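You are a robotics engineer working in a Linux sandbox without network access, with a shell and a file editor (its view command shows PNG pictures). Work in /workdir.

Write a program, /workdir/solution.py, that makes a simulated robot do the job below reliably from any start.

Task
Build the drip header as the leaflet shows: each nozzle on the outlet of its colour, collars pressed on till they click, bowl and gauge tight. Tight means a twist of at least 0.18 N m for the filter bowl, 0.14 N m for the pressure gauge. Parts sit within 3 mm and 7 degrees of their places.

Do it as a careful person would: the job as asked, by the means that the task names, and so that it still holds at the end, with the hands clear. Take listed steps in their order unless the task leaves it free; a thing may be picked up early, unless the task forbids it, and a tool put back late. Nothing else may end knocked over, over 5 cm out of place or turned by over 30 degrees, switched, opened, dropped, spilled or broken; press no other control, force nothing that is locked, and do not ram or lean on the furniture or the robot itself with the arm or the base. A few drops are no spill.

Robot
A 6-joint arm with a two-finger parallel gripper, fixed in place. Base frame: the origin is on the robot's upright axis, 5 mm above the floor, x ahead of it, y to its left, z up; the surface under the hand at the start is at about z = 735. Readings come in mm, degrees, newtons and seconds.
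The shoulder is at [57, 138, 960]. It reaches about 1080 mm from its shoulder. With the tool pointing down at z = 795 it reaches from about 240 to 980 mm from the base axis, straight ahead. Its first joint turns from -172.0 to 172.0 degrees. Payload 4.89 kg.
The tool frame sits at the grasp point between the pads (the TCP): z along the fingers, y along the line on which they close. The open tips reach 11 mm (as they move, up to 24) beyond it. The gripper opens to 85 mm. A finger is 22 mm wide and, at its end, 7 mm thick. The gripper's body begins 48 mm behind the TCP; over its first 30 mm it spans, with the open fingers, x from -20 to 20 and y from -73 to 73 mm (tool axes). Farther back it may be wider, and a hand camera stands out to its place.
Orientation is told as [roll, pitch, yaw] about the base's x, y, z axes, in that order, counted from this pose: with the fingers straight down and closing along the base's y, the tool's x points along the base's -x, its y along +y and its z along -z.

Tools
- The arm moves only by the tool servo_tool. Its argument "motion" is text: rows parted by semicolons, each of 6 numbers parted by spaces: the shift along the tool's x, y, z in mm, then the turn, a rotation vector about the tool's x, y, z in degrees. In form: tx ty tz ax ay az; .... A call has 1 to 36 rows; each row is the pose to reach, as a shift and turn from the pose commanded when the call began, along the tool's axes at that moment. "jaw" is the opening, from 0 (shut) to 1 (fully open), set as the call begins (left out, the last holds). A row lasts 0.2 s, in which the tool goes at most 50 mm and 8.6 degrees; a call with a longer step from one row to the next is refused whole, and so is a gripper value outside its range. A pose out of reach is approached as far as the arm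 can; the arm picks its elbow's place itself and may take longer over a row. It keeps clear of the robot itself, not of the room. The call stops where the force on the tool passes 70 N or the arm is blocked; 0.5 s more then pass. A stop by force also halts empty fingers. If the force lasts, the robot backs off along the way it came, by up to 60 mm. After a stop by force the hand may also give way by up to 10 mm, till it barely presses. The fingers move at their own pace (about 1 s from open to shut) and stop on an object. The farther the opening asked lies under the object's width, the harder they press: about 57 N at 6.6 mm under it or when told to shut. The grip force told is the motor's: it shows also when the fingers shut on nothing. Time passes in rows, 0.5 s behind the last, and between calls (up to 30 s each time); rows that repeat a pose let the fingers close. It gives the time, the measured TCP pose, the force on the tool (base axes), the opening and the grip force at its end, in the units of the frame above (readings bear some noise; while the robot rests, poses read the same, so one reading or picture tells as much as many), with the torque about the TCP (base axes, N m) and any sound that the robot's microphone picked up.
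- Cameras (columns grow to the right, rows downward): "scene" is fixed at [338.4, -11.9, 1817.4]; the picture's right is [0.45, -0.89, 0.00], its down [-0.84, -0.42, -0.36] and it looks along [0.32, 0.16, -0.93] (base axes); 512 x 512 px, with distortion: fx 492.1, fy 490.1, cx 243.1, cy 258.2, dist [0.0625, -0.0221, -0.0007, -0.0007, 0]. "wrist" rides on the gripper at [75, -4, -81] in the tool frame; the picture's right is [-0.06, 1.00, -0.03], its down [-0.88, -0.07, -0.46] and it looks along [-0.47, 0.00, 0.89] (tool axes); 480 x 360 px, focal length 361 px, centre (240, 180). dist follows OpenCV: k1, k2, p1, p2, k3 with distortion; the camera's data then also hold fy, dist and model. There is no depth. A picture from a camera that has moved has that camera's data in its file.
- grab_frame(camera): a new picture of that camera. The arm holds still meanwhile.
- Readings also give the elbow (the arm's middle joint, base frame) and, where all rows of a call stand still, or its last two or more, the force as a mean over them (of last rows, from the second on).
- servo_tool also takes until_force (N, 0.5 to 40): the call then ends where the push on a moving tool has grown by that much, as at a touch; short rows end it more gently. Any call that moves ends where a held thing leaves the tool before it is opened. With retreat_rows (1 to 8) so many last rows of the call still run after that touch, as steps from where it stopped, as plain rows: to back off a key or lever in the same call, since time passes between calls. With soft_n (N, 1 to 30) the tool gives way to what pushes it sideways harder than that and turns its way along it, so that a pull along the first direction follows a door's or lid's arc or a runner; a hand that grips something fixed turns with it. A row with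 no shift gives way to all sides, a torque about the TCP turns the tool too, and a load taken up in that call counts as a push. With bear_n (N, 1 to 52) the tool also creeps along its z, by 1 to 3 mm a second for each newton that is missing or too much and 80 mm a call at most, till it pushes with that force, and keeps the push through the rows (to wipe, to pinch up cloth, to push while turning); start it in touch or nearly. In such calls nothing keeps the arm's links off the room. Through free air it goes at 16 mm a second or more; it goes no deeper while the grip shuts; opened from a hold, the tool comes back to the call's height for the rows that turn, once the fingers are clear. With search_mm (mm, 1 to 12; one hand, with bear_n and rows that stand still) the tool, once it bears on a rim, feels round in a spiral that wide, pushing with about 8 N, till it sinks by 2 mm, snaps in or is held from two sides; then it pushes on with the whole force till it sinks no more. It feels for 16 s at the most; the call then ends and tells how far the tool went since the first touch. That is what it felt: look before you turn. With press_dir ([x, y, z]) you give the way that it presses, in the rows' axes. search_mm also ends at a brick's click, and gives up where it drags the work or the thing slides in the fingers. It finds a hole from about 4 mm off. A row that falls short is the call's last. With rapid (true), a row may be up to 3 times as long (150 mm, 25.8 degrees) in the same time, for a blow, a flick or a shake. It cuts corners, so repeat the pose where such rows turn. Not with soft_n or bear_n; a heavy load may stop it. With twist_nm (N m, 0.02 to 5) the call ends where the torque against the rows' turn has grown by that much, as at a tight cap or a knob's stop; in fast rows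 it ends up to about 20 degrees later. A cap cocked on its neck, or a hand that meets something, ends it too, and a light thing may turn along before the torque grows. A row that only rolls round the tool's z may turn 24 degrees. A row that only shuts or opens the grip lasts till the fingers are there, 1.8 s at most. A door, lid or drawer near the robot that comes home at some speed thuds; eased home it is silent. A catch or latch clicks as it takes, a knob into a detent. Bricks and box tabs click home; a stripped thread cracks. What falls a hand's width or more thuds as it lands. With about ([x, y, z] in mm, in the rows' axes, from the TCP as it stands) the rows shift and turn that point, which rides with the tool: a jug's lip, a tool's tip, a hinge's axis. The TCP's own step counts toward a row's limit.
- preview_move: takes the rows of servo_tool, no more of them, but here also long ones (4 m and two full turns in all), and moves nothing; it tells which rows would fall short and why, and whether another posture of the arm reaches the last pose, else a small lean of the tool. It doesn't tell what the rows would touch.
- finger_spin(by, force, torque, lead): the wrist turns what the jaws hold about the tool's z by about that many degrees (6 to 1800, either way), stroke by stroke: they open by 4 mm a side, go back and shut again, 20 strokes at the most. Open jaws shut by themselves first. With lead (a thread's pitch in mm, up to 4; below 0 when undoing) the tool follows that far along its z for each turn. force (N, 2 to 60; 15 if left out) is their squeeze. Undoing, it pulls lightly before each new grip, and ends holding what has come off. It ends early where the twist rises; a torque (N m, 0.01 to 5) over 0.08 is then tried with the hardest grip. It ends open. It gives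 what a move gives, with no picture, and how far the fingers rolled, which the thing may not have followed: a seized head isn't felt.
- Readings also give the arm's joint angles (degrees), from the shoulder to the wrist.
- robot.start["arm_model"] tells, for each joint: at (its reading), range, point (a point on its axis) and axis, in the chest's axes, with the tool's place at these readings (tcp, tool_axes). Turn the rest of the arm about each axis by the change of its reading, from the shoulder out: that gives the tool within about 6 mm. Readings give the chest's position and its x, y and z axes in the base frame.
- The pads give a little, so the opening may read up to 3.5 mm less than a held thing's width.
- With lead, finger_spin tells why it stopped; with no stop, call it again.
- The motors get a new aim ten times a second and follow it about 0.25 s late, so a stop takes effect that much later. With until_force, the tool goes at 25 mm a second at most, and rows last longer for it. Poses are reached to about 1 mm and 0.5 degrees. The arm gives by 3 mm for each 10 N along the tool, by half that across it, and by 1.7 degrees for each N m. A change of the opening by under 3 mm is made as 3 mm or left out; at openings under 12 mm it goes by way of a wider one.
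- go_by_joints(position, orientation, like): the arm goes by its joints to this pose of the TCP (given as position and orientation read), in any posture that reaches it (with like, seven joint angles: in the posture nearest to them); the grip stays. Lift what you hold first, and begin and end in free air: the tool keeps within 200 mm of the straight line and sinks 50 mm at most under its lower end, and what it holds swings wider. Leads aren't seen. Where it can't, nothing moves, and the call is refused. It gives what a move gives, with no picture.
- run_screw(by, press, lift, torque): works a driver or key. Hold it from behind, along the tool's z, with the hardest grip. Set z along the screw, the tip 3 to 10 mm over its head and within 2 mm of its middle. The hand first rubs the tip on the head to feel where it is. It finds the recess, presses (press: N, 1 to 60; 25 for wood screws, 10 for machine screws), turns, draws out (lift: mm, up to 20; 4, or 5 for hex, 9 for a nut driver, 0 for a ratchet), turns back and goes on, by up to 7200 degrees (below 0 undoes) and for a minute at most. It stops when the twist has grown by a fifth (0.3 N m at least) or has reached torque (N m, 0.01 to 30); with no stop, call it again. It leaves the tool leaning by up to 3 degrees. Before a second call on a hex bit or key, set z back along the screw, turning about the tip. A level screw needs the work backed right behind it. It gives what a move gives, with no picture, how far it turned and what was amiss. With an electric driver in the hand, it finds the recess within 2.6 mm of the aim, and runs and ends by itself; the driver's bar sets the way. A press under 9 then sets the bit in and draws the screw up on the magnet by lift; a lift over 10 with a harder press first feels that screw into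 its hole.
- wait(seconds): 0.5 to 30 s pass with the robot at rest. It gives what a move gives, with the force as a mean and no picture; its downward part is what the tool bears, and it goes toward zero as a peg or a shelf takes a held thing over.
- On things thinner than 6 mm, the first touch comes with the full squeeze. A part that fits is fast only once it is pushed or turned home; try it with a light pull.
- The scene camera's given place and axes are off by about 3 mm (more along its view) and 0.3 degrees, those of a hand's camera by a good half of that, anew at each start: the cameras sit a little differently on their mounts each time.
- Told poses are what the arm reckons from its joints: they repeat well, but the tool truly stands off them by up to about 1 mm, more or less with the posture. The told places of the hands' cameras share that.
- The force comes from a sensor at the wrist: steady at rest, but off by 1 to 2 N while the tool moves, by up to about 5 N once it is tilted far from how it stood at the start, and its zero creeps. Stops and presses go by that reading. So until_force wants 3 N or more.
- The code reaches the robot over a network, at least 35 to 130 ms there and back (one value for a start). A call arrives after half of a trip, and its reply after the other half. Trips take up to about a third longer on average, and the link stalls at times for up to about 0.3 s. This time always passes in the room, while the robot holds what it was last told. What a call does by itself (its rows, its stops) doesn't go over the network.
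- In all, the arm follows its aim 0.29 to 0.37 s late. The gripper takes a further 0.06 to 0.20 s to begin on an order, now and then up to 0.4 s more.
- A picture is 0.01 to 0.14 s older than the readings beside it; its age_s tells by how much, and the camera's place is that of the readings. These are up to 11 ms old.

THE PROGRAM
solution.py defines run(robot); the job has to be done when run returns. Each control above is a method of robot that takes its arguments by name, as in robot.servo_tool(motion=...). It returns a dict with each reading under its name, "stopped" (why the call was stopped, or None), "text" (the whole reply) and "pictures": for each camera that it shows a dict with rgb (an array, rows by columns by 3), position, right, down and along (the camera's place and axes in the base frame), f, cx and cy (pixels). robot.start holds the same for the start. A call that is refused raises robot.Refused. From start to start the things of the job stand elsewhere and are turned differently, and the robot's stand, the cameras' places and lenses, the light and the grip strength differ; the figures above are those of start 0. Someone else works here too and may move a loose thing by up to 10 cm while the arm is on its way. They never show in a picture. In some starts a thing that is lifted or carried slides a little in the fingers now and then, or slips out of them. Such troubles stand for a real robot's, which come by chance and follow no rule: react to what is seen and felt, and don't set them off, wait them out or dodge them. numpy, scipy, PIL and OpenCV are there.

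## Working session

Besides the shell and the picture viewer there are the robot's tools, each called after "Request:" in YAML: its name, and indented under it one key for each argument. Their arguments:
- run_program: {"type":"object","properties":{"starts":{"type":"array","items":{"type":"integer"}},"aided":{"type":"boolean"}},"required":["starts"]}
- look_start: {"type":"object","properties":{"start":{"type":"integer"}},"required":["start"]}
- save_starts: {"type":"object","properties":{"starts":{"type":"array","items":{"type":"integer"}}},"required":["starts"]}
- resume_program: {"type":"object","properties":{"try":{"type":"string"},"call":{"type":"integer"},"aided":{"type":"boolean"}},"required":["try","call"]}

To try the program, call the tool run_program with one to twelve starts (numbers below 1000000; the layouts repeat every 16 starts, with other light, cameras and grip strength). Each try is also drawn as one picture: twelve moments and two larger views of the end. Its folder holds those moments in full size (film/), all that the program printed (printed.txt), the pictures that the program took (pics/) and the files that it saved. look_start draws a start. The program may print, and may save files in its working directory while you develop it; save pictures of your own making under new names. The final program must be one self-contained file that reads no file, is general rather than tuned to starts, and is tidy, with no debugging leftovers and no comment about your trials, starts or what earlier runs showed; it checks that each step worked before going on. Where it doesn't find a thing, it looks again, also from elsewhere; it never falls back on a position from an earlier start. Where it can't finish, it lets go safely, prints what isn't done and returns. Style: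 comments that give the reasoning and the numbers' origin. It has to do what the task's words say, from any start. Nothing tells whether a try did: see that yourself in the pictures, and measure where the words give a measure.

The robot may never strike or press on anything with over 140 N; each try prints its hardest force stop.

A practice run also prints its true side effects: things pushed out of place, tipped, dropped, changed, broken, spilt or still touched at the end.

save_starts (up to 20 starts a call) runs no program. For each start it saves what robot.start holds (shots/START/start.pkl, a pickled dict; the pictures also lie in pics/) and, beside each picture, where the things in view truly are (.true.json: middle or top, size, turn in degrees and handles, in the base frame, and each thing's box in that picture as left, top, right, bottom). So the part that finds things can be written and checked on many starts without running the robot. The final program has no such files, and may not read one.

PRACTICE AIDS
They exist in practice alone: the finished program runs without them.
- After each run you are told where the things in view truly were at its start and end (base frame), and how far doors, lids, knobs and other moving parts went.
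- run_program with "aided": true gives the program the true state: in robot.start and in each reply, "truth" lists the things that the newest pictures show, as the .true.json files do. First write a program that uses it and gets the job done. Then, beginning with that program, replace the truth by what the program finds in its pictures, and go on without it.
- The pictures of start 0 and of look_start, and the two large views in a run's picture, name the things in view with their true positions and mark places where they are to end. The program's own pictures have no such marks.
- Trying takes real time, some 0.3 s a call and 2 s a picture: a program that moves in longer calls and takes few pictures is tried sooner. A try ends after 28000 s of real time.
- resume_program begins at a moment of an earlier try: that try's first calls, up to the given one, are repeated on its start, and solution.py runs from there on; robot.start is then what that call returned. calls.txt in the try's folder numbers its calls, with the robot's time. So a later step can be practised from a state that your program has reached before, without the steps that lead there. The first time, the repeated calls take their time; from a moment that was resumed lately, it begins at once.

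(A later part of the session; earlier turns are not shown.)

```bash
cd /workdir && cat src/a_head.py src/b_shapes.py src/c_vision.py
```

```text
import functools
import itertools
import math
import re
from collections import namedtuple

import cv2
import numpy as np
from scipy.spatial.transform import Rotation

EX, EY, EZ = np.eye(3)


class Trouble(Exception):
    """A step did not work out; the message says what was seen or felt."""


# --------------------------------------------------------------------------
# Geometry
# --------------------------------------------------------------------------

def unit(v):
    return np.asarray(v, float) / (np.linalg.norm(v) + 1e-12)


def turn(axis, degrees):
    """Rotation matrix about an axis."""
    return cv2.Rodrigues(unit(axis) * math.radians(degrees))[0]


def turn_vector(degrees):
    """Rotation matrix of a rotation vector."""
    return cv2.Rodrigues(np.radians(np.asarray(degrees, float)))[0]


def cross(a, b):
    """np.cross for two plain vectors, without its overhead."""
    return np.array([a[1] * b[2] - a[2] * b[1], a[2] * b[0] - a[0] * b[2], a[0] * b[1] - a[1] * b[0]])


def angle(a, b):
    return math.degrees(math.acos(np.clip(unit(a) @ unit(b), -1, 1)))


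def heading(degrees):
    """Level unit vector."""
    return np.array([math.cos(math.radians(degrees)), math.sin(math.radians(degrees)), 0.0])


def bearing(v):
    return math.degrees(math.atan2(v[1], v[0]))


def frame_about(z, x_hint=EX):
    """Right-handed frame with the given z and an x as near to the hint as can be."""
    z = unit(z)
    if abs(z @ unit(x_hint)) > 0.999:
        x_hint = EY if abs(z[1]) < 0.9 else EX
    y = unit(cross(z, x_hint))
    return np.column_stack([cross(y, z), y, z])


def swing(a, b):
    """The least rotation that takes direction a to direction b."""
    axis = cross(a, b)
    return turn(axis if np.linalg.norm(axis) > 1e-9 else frame_about(a)[:, 0], angle(a, b))


class Pose:
    """A place p and a rotation R; `a * b` chains two poses, `a(points)` maps points."""

    def __init__(self, p=(0, 0, 0), R=np.eye(3)):
        self.p, self.R = np.array(p, float), np.array(R, float)

    def __call__(self, points):
        return np.asarray(points, float) @ self.R.T + self.p

    def __mul__(self, other):
        return Pose(self(other.p), self.R @ other.R)

    def inverse(self):
        return Pose(-self.R.T @ self.p, self.R.T)

    def local(self, points):
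        return (np.asarray(points, float) - self.p) @ self.R

    def shifted(self, by):
        return Pose(self.p + by, self.R)

    def rotation_to(self, other):
        """Rotation vector in degrees, in this pose's axes."""
        return Rotation.from_matrix(self.R.T @ other.R).as_rotvec(degrees=True)

    def toward(self, other, share):
        return Pose(self.p + share * (other.p - self.p), self.R @ turn_vector(share * self.rotation_to(other)))

    @property
    def axis(self):
        return self.R[:, 2]


FINGERS_DOWN = np.diag([-1.0, 1.0, -1.0])


def told_pose(reply):
    turned = Rotation.from_euler("xyz", reply["orientation"], degrees=True).as_matrix()
    return Pose(reply["position"], turned @ FINGERS_DOWN)


class Kinematics:
    """Closed-form inverse kinematics in the elbow-up posture that the arm starts in.

    Shoulder, elbow and first wrist joint are parallel, so the arm is a two-link
    chain in a vertical plane. The lengths are measured on robot.start["arm_model"].
    """

    TOOL_AT_ZERO = np.array([[-1.0, 0, 0], [0, 0, 1], [0, 1, 0]])  # tool axes with all joints at 0

    def __init__(self, start):
        model, joints = start["arm_model"], [0, 1, 3, 4, 5, 6]
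        point, axis = np.array(model["point"])[joints], np.array(model["axis"])[joints]
        self.limits = np.array(model["range"])[joints]
        self.foot = point[0] + start["chest position"]
        tool_z = np.array(model["tool_axes"][2])
        self.upper = np.linalg.norm(cross(point[2] - point[1], axis[1]))
        self.fore = np.linalg.norm(cross(point[3] - point[2], axis[1]))
        self.side = (point[4] - point[0]) @ axis[1]
        self.wrist = abs((point[5] - point[4]) @ axis[4])
        self.hand = (np.array(model["tcp"]) - point[4]) @ tool_z

    def solve(self, pose, margin=4.0):
        """Six joint angles and the arm's joint centres, or None out of reach."""
        centre = pose.p - self.hand * pose.axis
        x, y, z = centre - self.foot
        if math.hypot(x, y) < self.side + 60:
            return None
        q1 = math.atan2(y, x) - math.asin(self.side / math.hypot(x, y))
        ahead, left = np.array([math.cos(q1), math.sin(q1), 0]), np.array([-math.sin(q1), math.cos(q1), 0])
        M = np.array([ahead, left, EZ]) @ pose.R @ self.TOOL_AT_ZERO.T
        q5 = math.acos(max(-1.0, min(1.0, M[1, 1])))
        pitch, q6 = math.atan2(-M[0, 1], -M[2, 1]), math.atan2(-M[1, 0], M[1, 2])
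        u = x * ahead[0] + y * ahead[1] - self.wrist * math.cos(pitch)
        v = z + self.wrist * math.sin(pitch)
        cos_elbow = (u * u + v * v - self.upper ** 2 - self.fore ** 2) / (2 * self.upper * self.fore)
        if abs(cos_elbow) > 1:
            return None
        q3 = math.acos(cos_elbow)
        q2 = math.atan2(u, v) - math.atan2(self.fore * math.sin(q3), self.upper + self.fore * cos_elbow)
        q = np.degrees([q1, q2, q3, q2 + q3 - pitch, q5, q6])
        # A nearly straight elbow or wrist is singular: small tool steps need large joint steps there.
        if (q < self.limits[:, 0] + margin).any() or (q > self.limits[:, 1] - margin).any() \
                or q[2] < 4 * margin or not 5 * margin < q[4] < 180 - 5 * margin:
            return None
        elbow = self.foot + self.upper * (math.sin(q2) * ahead + math.cos(q2) * EZ)
        first = self.foot + u * ahead + v * EZ
        return q, np.array([elbow, first, first + self.side * left, centre])

    def forward(self, q):
        q1, q2, q3, q4, q5, q6 = q
        plane, pitch = turn(EZ, q1), turn(EY, q2 + q3 - q4)
        centre = turn(EY, q2)[:, 2] * self.upper + turn(EY, q2 + q3)[:, 2] * self.fore \
            + self.side * EY + self.wrist * pitch[:, 0]
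        R = plane @ pitch @ turn(EX, -q5) @ turn(EY, q6) @ self.TOOL_AT_ZERO
        return Pose(self.foot + plane @ centre + self.hand * R[:, 2], R)


# --------------------------------------------------------------------------
# Shapes
#
# All sizes are in mm for a header that is 410 mm long, read off rectified
# close-up pictures. A kit is a few percent larger or smaller as a whole; that
# one scale is measured on the header.
# --------------------------------------------------------------------------

class Shape:
    """A body of revolution about z.

    `profile` runs from the underside out, up the wall and in over the top. Each
    row is (radius, height, shows as an edge, material of the stretch that follows).
    `walls` are the straight stretches to grip it by, as (radius, from, to). `rests` are
    the tilts of the axis at which it can lie: on a face of its convex hull, or astride
    the board's rim. A reversible body is the same at both ends.
    """

    CELL = 0.25  # mm per cell of the cross-section that rays are tested against

    def __init__(self, profile, walls=(), rests=(), reversible=False):
        self.profile, self.walls, self.rests, self.reversible = profile, walls, rests, reversible
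        rz = np.array([row[:2] for row in profile], float)
        self.radius, self.low, self.height = rz[:, 0].max(), rz[:, 1].min(), rz[:, 1].max()
        self.middle = (self.low + self.height) / 2
        self.span = math.hypot(self.radius, self.height - self.middle)
        self.rings = np.array([(r * math.cos(a), r * math.sin(a), z) for r, z in rz
                               for a in np.linspace(0, 2 * math.pi, 24, endpoint=False)])
        cells = np.round((rz - [0, self.low]) / self.CELL).astype(np.int32) + [0, 2]
        section = np.zeros(tuple(cells.max(0)[::-1] + 3), np.uint8)
        cv2.fillPoly(section, [cells.astype(np.int32)], 1)
        self.girth = (section * np.arange(section.shape[1])).max(1) * self.CELL
        self.section = cv2.erode(section, np.ones((5, 5), np.uint8)) > 0  # a point doesn't hide itself
        self.skin, self.skin_normal, self.skin_material = self._sample_skin(3.0)
        self._outlines = {}

    def _stretches(self):
        for (r0, z0, _, material), (r1, z1, _, _) in zip(self.profile, self.profile[1:]):
            yield r0, z0, r1, z1, material, math.hypot(r1 - r0, z1 - z0)

    def _sample_skin(self, spacing):
        points, normals, materials = [], [], []
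        for r0, z0, r1, z1, material, length in self._stretches():
            count = max(1, round(length / spacing))
            for share in (np.arange(count) + 0.5) / count:
                r, z = r0 + share * (r1 - r0), z0 + share * (z1 - z0)
                for a in np.linspace(0, 2 * math.pi, max(3, round(2 * math.pi * r / spacing)), endpoint=False):
                    points.append((r * math.cos(a), r * math.sin(a), z))
                    normals.append(np.array([(z1 - z0) * math.cos(a), (z1 - z0) * math.sin(a), r0 - r1]) / length)
                    materials.append(material)
        return np.array(points), np.array(normals), np.array(materials)

    def depth(self, points):
        """How far points lie inside the outer wall."""
        z = points[:, 2]
        row = np.clip(((z - self.low) / self.CELL + 2.5).astype(int), 0, len(self.girth) - 1)
        return np.minimum(self.girth[row] - np.hypot(points[:, 0], points[:, 1]), np.minimum(z - self.low, self.height - z))

    def hides(self, points, eye, steps=40):
        """Which of the points are hidden from the eye by this body (all in its own frame)."""
        way = eye - points
        way /= np.linalg.norm(way, axis=1, keepdims=True)
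        to_middle = self.middle * EZ - points
        nearest = (to_middle * way).sum(1)
        half = np.sqrt(np.maximum(self.span ** 2 - (to_middle ** 2).sum(1) + nearest ** 2, 0))
        near = np.flatnonzero((half > 0) & (nearest + half > 0))
        first, last = np.maximum(nearest - half, 0)[near], (nearest + half)[near]
        along = first[:, None] + (last - first)[:, None] * np.linspace(0, 1, steps)
        ray = points[near, None] + along[..., None] * way[near, None]
        rows = np.clip(((ray[..., 2] - self.low) / self.CELL + 2.5).astype(int), 0, self.section.shape[0] - 1)
        cols = np.minimum((np.hypot(ray[..., 0], ray[..., 1]) / self.CELL + 0.5).astype(int), self.section.shape[1] - 1)
        hidden = np.zeros(len(points), bool)
        hidden[near] = self.section[rows, cols].any(1)
        return hidden

    def outline(self, polar, distance):
        """What an eye in the x-z plane sees: edge points, their tangents, skin points, their materials."""
        key = round(polar / 3), round(math.log(distance) * 8)
        if key not in self._outlines:
            polar, distance = math.radians(key[0] * 3), math.exp(key[1] / 8)
            eye = np.array([distance * math.sin(polar) + 1e-6, 0, self.middle + distance * math.cos(polar)])
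            points, tangents = self._edges(eye)
            seen = ~self.hides(points, eye, 150)
            to_eye = eye - self.skin
            facing = (to_eye * self.skin_normal).sum(1) / np.linalg.norm(to_eye, axis=1) > 0.35
            skin = np.flatnonzero(facing & (self.skin_material != ""))
            skin = skin[~self.hides(self.skin[skin], eye, 100)]
            self._outlines[key] = points[seen], tangents[seen], self.skin[skin], self.skin_material[skin]
        return self._outlines[key]

    def _edges(self, eye, spacing=2.0):
        points, tangents = [], []
        for r, z, shows, _ in self.profile:
            if shows:
                for a in np.linspace(0, 2 * math.pi, round(2 * math.pi * r / spacing), endpoint=False):
                    points.append((r * math.cos(a), r * math.sin(a), z))
                    tangents.append((-math.sin(a), math.cos(a), 0))
        for r0, z0, r1, z1, _, length in self._stretches():
            if z1 - z0 < 2:  # flat, or the wall of a bore: no silhouette
                continue
            count = max(1, round(length / spacing))
            for share in (np.arange(count) + 0.5) / count:
                r, z = r0 + share * (r1 - r0), z0 + share * (z1 - z0)
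                c = (r + (r1 - r0) / (z1 - z0) * (eye[2] - z)) / eye[0]  # where the sight line grazes the cone
                for s in (-1, 1) if abs(c) < 1 else ():
                    s *= math.sqrt(1 - c * c)
                    points.append((r * c, r * s, z))
                    tangents.append(np.array([(r1 - r0) * c, (r1 - r0) * s, z1 - z0]) / length)
        return np.array(points, float).reshape(-1, 3), np.array(tangents, float).reshape(-1, 3)


class Body:
    """A shape somewhere: its underside's centre is at pose.p."""

    def __init__(self, shape, pose, scale):
        self.shape, self.pose, self.scale = shape, pose, scale

    def at(self, height):
        """The point on the axis at this nominal height."""
        return self.pose.p + self.pose.axis * height * self.scale

    @property
    def centre(self):
        return self.at(self.shape.middle)

    @property
    def kind(self):
        return KIND_OF[self.shape]

    @property
    def span(self):
        return self.shape.span * self.scale

    @property
    def tilt(self):
        return angle(self.pose.axis, EZ)

    def placed(self, pose):
        return Body(self.shape, pose, self.scale)

    def moved(self, by):
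        return self.placed(by * self.pose)

    def reversed(self):
        return self.placed(Pose(self.at(self.shape.height), self.pose.R @ turn(EY, 180)))

    def points(self):
        return self.pose(np.vstack([self.shape.skin, self.shape.rings]) * self.scale)

    def rims(self):
        return self.pose(self.shape.rings * self.scale)

    def overlaps(self, other):
        """Whether the two would take up the same room by more than the fits' error."""
        if np.linalg.norm(self.centre - other.centre) > self.span + other.span:
            return False
        return any(a.shape.depth(a.pose.local([*b.points(), b.centre]) / a.scale).max() > 3
                   for a, b in ((self, other), (other, self)))

    def hides(self, points, eye):
        return self.shape.hides(self.pose.local(points) / self.scale, self.pose.local(eye) / self.scale)

    def outline(self, eye):
        to_eye = eye - self.centre
        R = frame_about(self.pose.axis, to_eye)
        edge, tangent, skin, material = self.shape.outline(angle(to_eye, self.pose.axis),
                                                           np.linalg.norm(to_eye) / self.scale)
        return edge @ R.T * self.scale + self.pose.p, tangent @ R.T, skin @ R.T * self.scale + self.pose.p, material


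def nozzle_shape(colour):
    return Shape([(0, 12, 0, ""), (8.8, 12, 0, ""), (8.8, 0, 1, colour), (12.4, 0, 1, colour), (12.5, 10.3, 1, colour),
                  (9, 11, 0, colour), (8.9, 30.2, 1, colour), (7, 32, 0, colour), (4, 32, 0, colour),
                  (4, 35, 0, colour), (5, 35, 0, colour), (4.3, 41, 0, colour), (5, 41, 0, colour),
< truncated lines 341-383 >
..."")])),
    "pipe": (Pose((0, 0, 27.2), turn(EY, 90)), Shape([
        (0, -184, 0, ""), (12.8, -184, 0, "black"), (12.8, 196, 0, ""), (0, 196, 0, "")])),
    **{colour + " outlet": (Pose((x, 0, 0)), Shape([
        (0, 41.9, 0, ""), (12.8, 41.9, 1, colour), (12.6, 56.7, 1, "black"),
        (12.4, OUTLET_TOP, 1, "black"), (8.8, OUTLET_TOP, 1, ""), (8.8, 44, 0, ""), (0, 44, 0, "")]))
       for colour, x in OUTLET_X.items()},
    **{colour + " dot": (Pose((x, DOT_Y, 0)), Shape([(8.9, PLATE_TOP, 1, colour), (0, PLATE_TOP, 0, "")]))
       for colour, x in OUTLET_X.items()},
}


def header_bodies(pose, scale):
    return {name: Body(shape, pose * Pose(offset.p * scale, offset.R), scale)
            for name, (offset, shape) in HEADER_PIECES.items()}


# --------------------------------------------------------------------------
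# The hand's shape
# --------------------------------------------------------------------------

FULL_GAP = 85.0


def tip_reach(gap):
    """How far the fingertips lie beyond the TCP: they swing on 57.5 mm links, 11 mm open and 24 mm shut."""
    return math.sqrt(57.5 ** 2 - (min(gap, FULL_GAP) / 2 - 5.7) ** 2) - 33.0


def hand_boxes(gap, padded=False):
    """The hand as boxes (low corner, high corner) in the tool frame; the first four are the fingers' ends.

    Fingers may pass close to things; padding keeps the bulkier and less well known rest farther off.
    """
    y, tip = gap / 2, tip_reach(gap)
    fingers = [((-11, y, tip - 18), (11, y + 7.5, tip)),
               ((-11, y, tip - 36), (11, y + 12, tip - 18)),
               ((-14, y + 2, tip - 45), (14, y + 24, tip - 36)),
               ((-20, y - 8, -62), (20, y + 34, tip - 43))]
    boxes = [box for (x0, y0, z0), (x1, y1, z1) in fingers
             for box in (((x0, y0, z0), (x1, y1, z1)), ((x0, -y1, z0), (x1, -y0, z1)))]
    boxes += [((-20, -30, -62), (20, 30, -48)),     # palm
              ((-20, -73, -95), (20, 73, -58)),     # knuckles
              ((-42, -42, -200), (42, 42, -80)),    # motor housing and sensor
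              ((-62, -22, -140), (-30, 22, -92)),   # connector box
              ((30, -20, -118), (100, 20, -68))]    # camera and its bracket
    padding = np.array([0] * 4 + [2] * 4 + [5] * 5) * padded
    return np.array(boxes, float) + padding[:, None, None] * [[-1], [1]]


def box_corners(boxes):
    pick = np.array(list(itertools.product((0, 1), repeat=3)))
    return boxes[:, pick, np.arange(3)]


# --------------------------------------------------------------------------
# Pictures, and fitting shapes to their edges
# --------------------------------------------------------------------------

def camera_pose(picture):
    axes = np.column_stack([picture["right"], picture["down"], picture["along"]])
    return Pose(picture["position"], Rotation.from_matrix(axes).as_matrix())


def ramp(x, zero, one):
    return np.clip((x - zero) / (one - zero), 0, 1)


# Hue, its tolerance (degrees) and least saturation, once the grey board is made neutral.
# Wood has the warm hues too, but stays under a saturation of 0.45.
TINTS = {"red": (3, 11, 0.50), "orange": (23, 9, 0.55), "yellow": (42, 9, 0.53), "brass": (37, 13, 0.50),
         "green": (122, 38, 0.20), "blue": (221, 22, 0.28)}


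class View:
    """A wrist picture with its camera's place; `grey` is the colour that the board has in this light."""

    def __init__(self, picture, mount, gap, correction=Pose(), grey=140.0):
        self.grey = np.float32(grey)
        self.told = camera_pose(picture)
        self.camera = self.told * correction
        self.f = picture["f"]
        self.middle = np.array([picture["cx"], picture["cy"]]) - 0.5  # array index of the optical axis
        self.rgb = cv2.GaussianBlur(picture["rgb"].astype(np.float32), (0, 0), 0.7)
        self.free = np.zeros(self.rgb.shape[:2], np.uint8)  # 1 where the fingers aren't in the way
        self.free[2:-2, 2:-2] = 1
        for corners in box_corners(hand_boxes(gap)[:8]):
            # Only near the palm do the links reach in between the pads.
            corners[:, 1] += np.sign(corners[:, 1].sum()) * 10 * ((np.abs(corners[:, 1]) < gap / 2) & (corners[:, 2] > -50))
            seen = (mount * correction).local(corners)
            seen[:, 2] = np.maximum(seen[:, 2], 5)
            hull = cv2.convexHull(np.round(self.f * seen[:, :2] / seen[:, 2:] + self.middle).astype(np.int32))
            cv2.fillConvexPoly(self.free, hull, 0)
            cv2.polylines(self.free, [hull], True, 0, 9)
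        self.maps = {}

    @property
    def eye(self):
        return self.camera.p

    def project(self, points, camera=None):
        seen = (camera or self.camera).local(points)
        return self.f * seen[..., :2] / np.maximum(seen[..., 2:], 1.0) + self.middle

    def on_level(self, pixels, z):
        """Where the sight lines of these pixels meet a level plane."""
        flat = (np.asarray(pixels, float) - self.middle) / self.f
        way = np.concatenate([flat, np.ones(flat.shape[:-1] + (1,))], -1) @ self.camera.R.T
        return self.eye + way * (z - self.eye[2]) / np.minimum(way[..., 2:], -1e-3)

    def read(self, image, pixels):
        """Nearest-pixel values; beyond the picture, those of its border."""
        cols = np.clip((pixels[..., 0] + 0.5).astype(int), 0, image.shape[1] - 1)
        rows = np.clip((pixels[..., 1] + 0.5).astype(int), 0, image.shape[0] - 1)
        return image[rows, cols]

    def shows(self, points):
        return self.read(self.free, self.project(points)) > 0

    def normals(self, points, tangents):
        """Pixels of edge points and the edge's normal there."""
        pixels = self.project(points)
        along = self.project(points + 0.1 * tangents) - pixels
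        along /= np.linalg.norm(along, axis=1, keepdims=True) + 1e-9
        return pixels, along[:, ::-1] * [1, -1]

    def material(self, name):
        """How much each pixel looks like this material, from 0 to 1."""
        if name not in self.maps:
            hue, saturation, value = cv2.split(cv2.cvtColor(self.rgb / self.grey, cv2.COLOR_RGB2HSV))
            if name in TINTS:
                middle, tolerance, least = TINTS[name]
                off = np.abs((hue - middle + 180) % 360 - 180)
                match = ramp(off, 1.4 * tolerance, 0.7 * tolerance) * ramp(saturation, least - 0.06, least + 0.06)
            else:
                match = ramp(saturation, 0.27, 0.17) * {"white": ramp(value, 0.85, 1.25), "grey": 1,
                                                        "black": ramp(value, 0.85, 0.6)}[name]
            self.maps[name] = match * self.free
        return self.maps[name]

    def clutter(self, blur):
        """Density of edges that run in several directions: high on parts, low on grain and straight rims."""
        if ("clutter", blur) not in self.maps:
            strength = cv2.GaussianBlur(np.linalg.norm(self.edges(0), axis=2), (0, 0), blur)
            self.maps["clutter", blur] = strength - np.linalg.norm(cv2.GaussianBlur(self.edges(0), (0, 0), blur), axis=2)
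        return self.maps["clutter", blur]

    def edges(self, blur):
        """Edge direction (as a doubled angle) times a strength that saturates at 1.

        Saturation makes a faint grey-on-grey rim count as much as a bright one, while soft
        shadows (some 3 grey levels per pixel) and the picture's grain count for little.
        """
        if ("edges", blur) not in self.maps:
            if blur:
                field = cv2.GaussianBlur(self.edges(0), (0, 0), blur)
            else:
                gx, gy = (cv2.Sobel(self.rgb, cv2.CV_32F, *order, scale=1 / 8) for order in ((1, 0), (0, 1)))
                xx, xy, yy = (gx * gx).mean(2), (gx * gy).mean(2), (gy * gy).mean(2)
                faint = 3.0 ** 2 + 7 * np.median(xx + yy)
                field = np.dstack([xx - yy, 2 * xy]) * (self.free / (xx + yy + faint))[..., None]
            self.maps["edges", blur] = field
        return self.maps["edges", blur]

    def snap(self, pixels, normals, reach):
        """Offset along each normal to the strongest edge within reach (pixels), and that edge's weight."""
        steps = np.arange(-math.ceil(reach) - 1, math.ceil(reach) + 1.1, 0.5)
        sideways = normals[:, None, ::-1] * [1, -1]
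        line = pixels[:, None] + steps[:, None] * normals[:, None]
        strip = sum(cv2.remap(self.rgb, (line + k * sideways).astype(np.float32), None, cv2.INTER_LINEAR,
                              borderMode=cv2.BORDER_REPLICATE) for k in (-1, 0, 1)) / 3
        slope = np.sqrt(((strip[:, 2:] - strip[:, :-2]) ** 2).mean(2))
        left, mid, right, steps = slope[:, :-2], slope[:, 1:-1], slope[:, 2:], steps[2:-2]
        merit = ((mid >= left) & (mid > right)) * np.sqrt(mid) * np.exp(-(steps / reach) ** 2)
        pick = np.arange(len(pixels)), merit.argmax(1)
        bend = np.minimum(left[pick] - 2 * mid[pick] + right[pick], -1e-6)
        offset = steps[pick[1]] + np.clip(0.25 * (left[pick] - right[pick]) / bend, -0.25, 0.25)
        return offset, (merit[pick] > 0) * mid[pick] ** 2 / (mid[pick] ** 2 + 6.0 ** 2)


def in_sight(view, points, body, others):
    """Which of the body's points are neither out of the picture nor behind another body."""
    keep = view.shows(points)
    way = unit(view.eye - body.centre)
    for other in others:
        aside = np.linalg.norm(cross(other.centre - body.centre, way))
        if other is not body and keep.any() and aside < 1.3 * (body.span + other.span):
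            keep[keep] = ~other.hides(points[keep], view.eye)
    return keep


def visible_edges(view, body, others=()):
    points, tangents = body.outline(view.eye)[:2]
    keep = in_sight(view, points, body, others)
    return points[keep], tangents[keep]


def fit_edges(model, start, spread, views, reaches, others=()):
    """Adjusts parameters until the model's edges lie on the pictures' edges.

    model(parameters) gives (bodies, cameras): the bodies to fit and a camera pose for each
    view. `spread` is how far each parameter may be expected from `start`; `reaches` lists
    the search width in mm for each round.
    """
    start, spread = np.array(start, float), np.array(spread, float)
    x = np.zeros(len(start))  # in units of the spread
    for reach in reaches:
        bodies, cameras = model(start + x * spread)
        nudged = [model(start + (x + 1e-3 * step) * spread) for step in np.eye(len(x))]
        rows, misses, weights, widths = [], [], [], []
        for i, (view, camera) in enumerate(zip(views, cameras)):
            view.camera = camera
            for j, body in enumerate(bodies):
                points, tangents = visible_edges(view, body, [*bodies, *others])
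                if len(points) < 4:
                    continue
                pixels, normals = view.normals(points, tangents)
                width = max(1.5, reach * view.f / np.linalg.norm(body.centre - view.eye))
                miss, weight = view.snap(pixels, normals, width)
                own = body.pose.local(points) / body.scale
                rows.append(np.column_stack([
                    ((view.project(moved[j].pose(own * moved[j].scale), eyes[i]) - pixels) * normals).sum(1) / 1e-3
                    for moved, eyes in nudged]))
                misses.append(miss)
                weights.append(weight)
                widths.append(np.full(len(miss), 0.35 * width))
        if not rows:
            break
        J, miss, weight, width = np.vstack(rows), *map(np.concatenate, (misses, weights, widths))
        step = np.zeros(len(x))
        for loosen in (3.0, 1.5, 1.0):  # Cauchy weights, so that wrong edges fade out
            w = weight / (1 + ((miss - J @ step) / (loosen * width)) ** 2)
            step = np.linalg.solve(J.T @ (w[:, None] * J) + np.eye(len(x)), J.T @ (w * miss) - x)
        x += step
    result = start + x * spread
    for view, camera in zip(views, model(result)[1]):
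        view.camera = camera
    return result


def fit_body(body, views, reaches=(3, 2, 1.2, 0.8), shift=6.0, lean=10.0, others=()):
    """The body moved and tilted onto its edges.

    `shift` (mm) and `lean` (degrees) say how sure the guess is, as one number or one for each of the body's axes.
    """
    centre, R = body.centre, body.pose.R

    def model(x):
        turned = R @ turn_vector((x[3], x[4], 0))
        pose = Pose(centre + R @ x[:3] - turned[:, 2] * body.shape.middle * body.scale, turned)
        return [body.placed(pose)], [view.camera for view in views]

    spread = [*np.broadcast_to(shift, 3), *np.broadcast_to(lean, 2)]
    return model(fit_edges(model, np.zeros(5), spread, views, reaches, others))[0][0]


def fit_slide(bodies, pivot, views, reaches, others=()):
    """The level shift and turn about a pivot that bring bodies at rest onto their edges."""

    def motion(x):
        return Pose(pivot + [x[0], x[1], 0], turn(EZ, x[2])) * Pose(-pivot)

    def model(x):
        return [body.moved(motion(x)) for body in bodies], [view.camera for view in views]

    return motion(fit_edges(model, np.zeros(3), (3, 3, 2), views, reaches, others))


def doubled(normals):
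    return np.column_stack([normals[:, 0] ** 2 - normals[:, 1] ** 2, 2 * normals[:, 0] * normals[:, 1]])


def edge_matches(bodies, view, others=()):
    """For each point of the bodies' outline: its match with the picture's edges (1 is perfect, 0 chance), its direction."""
    points, tangents = map(np.vstack, zip(*(visible_edges(view, body, [*bodies, *others]) for body in bodies)))
    pixels, normals = view.normals(points, tangents)
    return (view.read(view.edges(0), pixels) * doubled(normals)).sum(1), doubled(normals)


def edge_agreement(bodies, views, others=()):
    """Mean match of the bodies' outline with the pictures' edges, and its length.

    A few parallel lines fit half of any outline, so the stretches that run across the
    best matching direction are averaged apart, and both groups have to match.
    """
    total, count = np.zeros(2), np.zeros(2)
    for view in views:
        match, direction = edge_matches(bodies, view, others)
        across = (direction @ (match @ direction) < 0).astype(int)
        total += np.bincount(across, match, 2)
        count += np.bincount(across, minlength=2)
    return math.sqrt(np.maximum(total / (count + 5), 0).prod()), count.sum() / len(views)


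def colour_agreement(body, views, others=()):
    """How well the body's materials show; the worst one counts, unless hardly any of it is in sight."""
    matches = {}
    for view in views:
        skin, material = body.outline(view.eye)[2:]
        keep = in_sight(view, skin, body, others)
        for name in set(material[keep]):
            pixels = view.project(skin[keep & (material == name)])
            matches.setdefault(name, []).extend(view.read(view.material(name), pixels))
    total = sum(map(len, matches.values()))
    return min((np.mean(match) for match in matches.values() if len(match) > 0.08 * total), default=0.0)
```

```bash
cd /workdir && sed -n 165,228p src/b_shapes.py; cat src/d_world.py
```

```text
    def outline(self, eye):
        to_eye = eye - self.centre
        R = frame_about(self.pose.axis, to_eye)
        edge, tangent, skin, material = self.shape.outline(angle(to_eye, self.pose.axis),
                                                           np.linalg.norm(to_eye) / self.scale)
        return edge @ R.T * self.scale + self.pose.p, tangent @ R.T, skin @ R.T * self.scale + self.pose.p, material


def nozzle_shape(colour):
    return Shape([(0, 12, 0, ""), (8.8, 12, 0, ""), (8.8, 0, 1, colour), (12.4, 0, 1, colour), (12.5, 10.3, 1, colour),
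                  (9, 11, 0, colour), (8.9, 30.2, 1, colour), (7, 32, 0, colour), (4, 32, 0, colour),
                  (4, 35, 0, colour), (5, 35, 0, colour), (4.3, 41, 0, colour), (5, 41, 0, colour),
                  (3.3, 47.8, 1, ""), (0, 48, 0, "")],
                 walls=[(8.9, 11, 30), (12.5, 0, 10)], rests=(0, 100))


RIM_TILT = 20  # of a collar that stands half on the board
COLOURS = ("red", "yellow", "blue", "green")  # the outlets' order from the inlet, as on the leaflet

SHAPES = {
    "cartridge": Shape([(6.4, 0.8, 1, ""), (7.4, 0, 0, "orange"), (13, 0.5, 1, "orange"), (13, 59.5, 1, "orange"),
                        (7.4, 60, 0, ""), (6.4, 59.2, 1, ""), (6.4, 0.8, 0, "")],
                       walls=[(13, 1, 59)], rests=(0, 90), reversible=True),
    "bowl": Shape([(0, 75, 0, ""), (18, 75, 0, ""), (18, 18, 0, ""), (22.5, 18, 0, "black"), (22.5, 0, 1, "black"),
                   (27.1, 0, 1, "black"), (27.2, 17.8, 1, "black"), (20.1, 18, 0, "grey"),
                   (20.2, 77.7, 1, "black"), (18.3, 80, 0, "black"), (0, 80, 0, "")],
                  walls=[(20.1, 19, 78), (27.2, 0, 18)], rests=(0, 90, 97, 104, 180)),
    "gauge": Shape([(0, 9, 0, ""), (5, 9, 0, ""), (5, 0, 0, "brass"), (10.5, 0, 1, "brass"), (10.5, 12, 0, ""),
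                    (21, 12.3, 1, ""), (21, 27.5, 0, ""), (19.3, 29.2, 1, "white"), (0, 29.2, 0, "")],
                   walls=[(20.8, 12, 28)], rests=(0, 52, 90, 180)),
    "strainer": Shape([(0, 0, 0, "white"), (8.3, 1.3, 1, "white"), (8.2, 4.9, 1, ""), (8.2, 25.1, 1, "white"),
                       (8.3, 28.7, 1, "white"), (0, 30, 0, "")],
                      walls=[(8.25, 1, 29)], rests=(0, 90), reversible=True),
    "collar": Shape([(9.4, 21, 0, ""), (13.2, 21, 0, ""), (13.2, 0, 1, "grey"), (16.6, 0.4, 1, "grey"),
                     (16.5, 24.8, 1, "grey"), (9.4, 25, 1, "black"), (9.4, 21, 0, "")],
                    walls=[(16.8, 1, 24)], rests=(0, RIM_TILT, 90, 180)),
    **{colour + " nozzle": nozzle_shape(colour) for colour in COLOURS},
}
KIT = {kind: 4 if kind in ("strainer", "collar") else 1 for kind in SHAPES}
KIND_OF = {shape: kind for kind, shape in SHAPES.items()}

# The header, in its own frame: x from the inlet to the outlets, y away from the coloured dots,
# z = 0 on the board.
FILTER_X, GAUGE_X = -147.0, -74.7
OUTLET_X = dict(zip(COLOURS, (-11.5, 45.8, 103.1, 160.4)))
PLATE_TOP, DOT_Y = 10.2, -27.0
OUTLET_TOP, FILTER_TOP, SPIGOT_TOP, BOSS_TOP, STUD_TOP = 65.5, 59.0, 84.5, 51.4, 60.5

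HEADER_PIECES = {
    "filter head": (Pose((FILTER_X, 0, 0)), Shape([
        (0, 40, 0, ""), (22, 40, 0, "black"), (22, FILTER_TOP, 1, "black"), (5.7, FILTER_TOP, 0, "black"),
        (5.7, SPIGOT_TOP - 1, 1, ""), (0, SPIGOT_TOP, 0, "")])),
    "gauge boss": (Pose((GAUGE_X, 0, 0)), Shape([
        (0, 40, 0, ""), (9.8, 40, 0, "black"), (9.8, BOSS_TOP, 1, "black"), (4.7, BOSS_TOP, 0, "brass"),
        (4.7, STUD_TOP - 0.5, 0, "brass"), (0, STUD_TOP, 0, "")])),
    "pipe": (Pose((0, 0, 27.2), turn(EY, 90)), Shape([
        (0, -184, 0, ""), (12.8, -184, 0, "black"), (12.8, 196, 0, ""), (0, 196, 0, "")])),
    **{colour + " outlet": (Pose((x, 0, 0)), Shape([
        (0, 41.9, 0, ""), (12.8, 41.9, 1, colour), (12.6, 56.7, 1, "black"),
        (12.4, OUTLET_TOP, 1, "black"), (8.8, OUTLET_TOP, 1, ""), (8.8, 44, 0, ""), (0, 44, 0, "")]))
       for colour, x in OUTLET_X.items()},
    **{colour + " dot": (Pose((x, DOT_Y, 0)), Shape([(8.9, PLATE_TOP, 1, colour), (0, PLATE_TOP, 0, "")]))
       for colour, x in OUTLET_X.items()},
}


# --------------------------------------------------------------------------
# What the arm has to keep clear of
# --------------------------------------------------------------------------

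BOARD_THICKNESS = 8.5
TABLE_HALF_LENGTH = 600.0  # from the header's middle; a taller bench with jars stands beyond the inlet end
LEAFLET_WIDTH, LEAFLET_HEIGHT, LEAFLET_LEAN = 420.0, 297.0, 27.0  # an A3 sheet on a stand


def lattice(*ranges, step):
    axes = [np.linspace(low, high, int(math.ceil((high - low) / step)) + 1) for low, high in ranges]
    return np.stack(np.meshgrid(*axes), -1).reshape(-1, len(axes))


def box_distances(boxes, points):
    """Signed distance of each point (columns) from each box (rows)."""
    outside = np.maximum(boxes[:, None, 0] - points, points - boxes[:, None, 1])
    return np.linalg.norm(np.maximum(outside, 0), axis=2) + np.minimum(outside.max(2), 0)


class World:
    """The table top, the board, the header, the leaflet and the parts."""

    def __init__(self, header, scale):
        self.frame = header   # where the header was found; board and table lie square with that
        self.header = header  # where it is now: it stands loose on the board
        self.scale = scale
        self.pieces = header_bodies(header, scale)
        self.board = None     # (least x, least y), (greatest x, greatest y) in the frame
        self.leaflet = None   # pose of the middle of the sheet's lower edge, x along that edge
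        self.loose = []       # parts lying about
        self.fitted = []      # parts that have been seen in their places on the header
        self.unchecked = []   # the part that has just been put there

    def move_header(self, pose):
        self.fitted = [body.moved(pose * self.header.inverse()) for body in self.fitted]
        self.header, self.pieces = pose, header_bodies(pose, self.scale)

    def on_header(self, x, z):
        return self.header(np.array([x, 0, z]) * self.scale)

    @property
    def assembly(self):
        return [*self.pieces.values(), *self.fitted]

    @property
    def board_z(self):
        return self.frame.p[2]

    @property
    def parts_top(self):
        """A height that clears any loose part, wherever on the board it may be put."""
        return self.board_z + 8 + max((np.ptp(body.rims()[:, 2]) for body in self.loose), default=0)

    def over_board(self, points):
        """How far points lie inside the board's rim, seen from above."""
        flat = self.frame.local(points)[..., :2]
        return np.minimum(flat - self.board[0], self.board[1] - flat).min(-1)

    def over_plate(self, points):
        return (np.abs(self.header.local(points)[..., :2] / self.scale - [5, 0]) < [201, 41]).all(-1)

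    def floor(self, points):
        """Height of what lies beneath: table, board or the header's plate."""
        return self.board_z + np.where(self.over_plate(points), PLATE_TOP * self.scale,
                                       -BOARD_THICKNESS * (self.over_board(points) < 0))

    def likelihood(self, body):
        """1 for a pose in which the part can rest by itself; less if it floats, sinks in or leans on nothing."""
        rims = body.rims()
        floor = self.floor(rims)
        natural = np.ptp(floor) > 0 or any(abs(body.tilt - tilt) < 6 for tilt in body.shape.rests if tilt != RIM_TILT)
        return (1.0 if natural else 0.7) * (1.0 if abs((rims[:, 2] - floor).min()) < 3 else 0.7)

    def spots(self, step):
        """Places all over the table where a part could rest; at the board's rim, on both levels."""
        spots = self.frame(lattice((15 - TABLE_HALF_LENGTH, TABLE_HALF_LENGTH - 15), (-290, 330), (0, 0), step=step))
        x, y, _ = self.leaflet.local(spots).T
        under_pipe = self.over_plate(spots) & (np.abs(self.header.local(spots)[:, 1]) < 20 * self.scale)
        spots = spots[((np.abs(x) > LEAFLET_WIDTH / 2) | (y < -4)) & ~under_pipe]
        inside, plate = self.over_board(spots), self.over_plate(spots)
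        return np.vstack([spots[plate] + EZ * PLATE_TOP * self.scale, spots[~plate & (inside > -4)],
                          spots[inside < 8] - EZ * BOARD_THICKNESS])

    def furniture(self):
        """Surface points of all that has no Shape."""
        (x0, y0), (x1, y1) = self.board
        rim = [lattice(xs, ys, (0, 0), step=4)
               for xs, ys in (((x0, x1), (y0, y0)), ((x0, x1), (y1, y1)), ((x0, x0), (y0, y1)), ((x1, x1), (y0, y1)))]
        bench = lattice((-TABLE_HALF_LENGTH - 5,) * 2, (-400, 500), (0, 100), step=12)
        jars = lattice((-TABLE_HALF_LENGTH - 35,) * 2, (-400, 500), (100, 380), step=15)
        plate = lattice((-196, 206), (-41, 41), (PLATE_TOP, PLATE_TOP), step=5)
        inlet = lattice((-207, -183), (-17, 17), (12, 44), step=5)
        filter_foot = lattice((FILTER_X - 22, FILTER_X + 22), (-22, 22), (10, 40), step=7)
        across = -LEAFLET_WIDTH / 2 - 8, LEAFLET_WIDTH / 2 + 8  # 8 mm more, for the error of its place
        sheet = lattice(across, (0, LEAFLET_HEIGHT + 8), (8, 8), step=12) @ turn(EX, 90 - LEAFLET_LEAN).T
        stand = lattice(across, (0, 200), (10, 10), step=12)
        return [self.frame(np.vstack([*rim, bench, jars])), self.leaflet(np.vstack([sheet, stand])),
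                self.header(np.vstack([plate, inlet, filter_foot]) * self.scale)]


class Obstacles:
    """Surface points of everything but the named parts, bundled so that far bundles can be skipped."""

    def __init__(self, world, kinematics, without=()):
        self.world, self.kinematics = world, kinematics
        bodies = [body for body in world.loose + world.assembly + world.unchecked if body not in without]
        points = np.vstack(world.furniture() + [body.points() for body in bodies])
        cells = np.floor(points / 36).astype(np.int64) @ [1, 1000, 1000000]
        order = np.argsort(cells)
        self.bundles = np.split(points[order], np.flatnonzero(np.diff(cells[order])) + 1)
        self.centres = np.array([(b.min(0) + b.max(0)) / 2 for b in self.bundles])
        self.radii = np.array([np.linalg.norm(b - c, axis=1).max() for b, c in zip(self.bundles, self.centres)])

    def hand_clearance(self, pose, boxes, enough):
        """Least distance of the boxes from the room; counted only up to `enough`."""
        corners = pose(box_corners(boxes).reshape(-1, 3))
        least = min(enough, (corners[:, 2] - self.world.floor(corners)).min())
        if least < -15:
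            return least
        near = np.flatnonzero(np.linalg.norm(self.centres - pose(-70 * EZ), axis=1) < 230)
        close = box_distances(boxes, pose.local(self.centres[near])) - self.radii[near] < least
        if close.any():
            points = np.vstack([self.bundles[i] for i in near[close.any(0)]])
            least = min(least, box_distances(boxes[close.any(1)], pose.local(points)).min())
        return least

    def arm_clearance(self, joints):
        """Least distance of forearm and wrist from the room; their housings fit in 65 mm round the joints."""
        elbow, first, second, centre = joints
        spine = np.array([elbow + share * (first - elbow) for share in (0.5, 0.7, 0.85, 1)] +
                         [(first + second) / 2, second, (second + centre) / 2, centre])
        apart = np.linalg.norm(spine[:, None] - self.centres, axis=2) - self.radii
        return min(apart.min(), spine[:, 2].min() - self.world.board_z - 10) - 65

    def clearance(self, pose, boxes, enough, margin=4.0):
        """Least distance of the robot from the room, or -inf out of reach."""
        solved = self.kinematics.solve(pose, margin)
        if solved is None:
            return -math.inf
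        return self.hand_clearance(pose, boxes, min(enough, self.arm_clearance(solved[1])))
```

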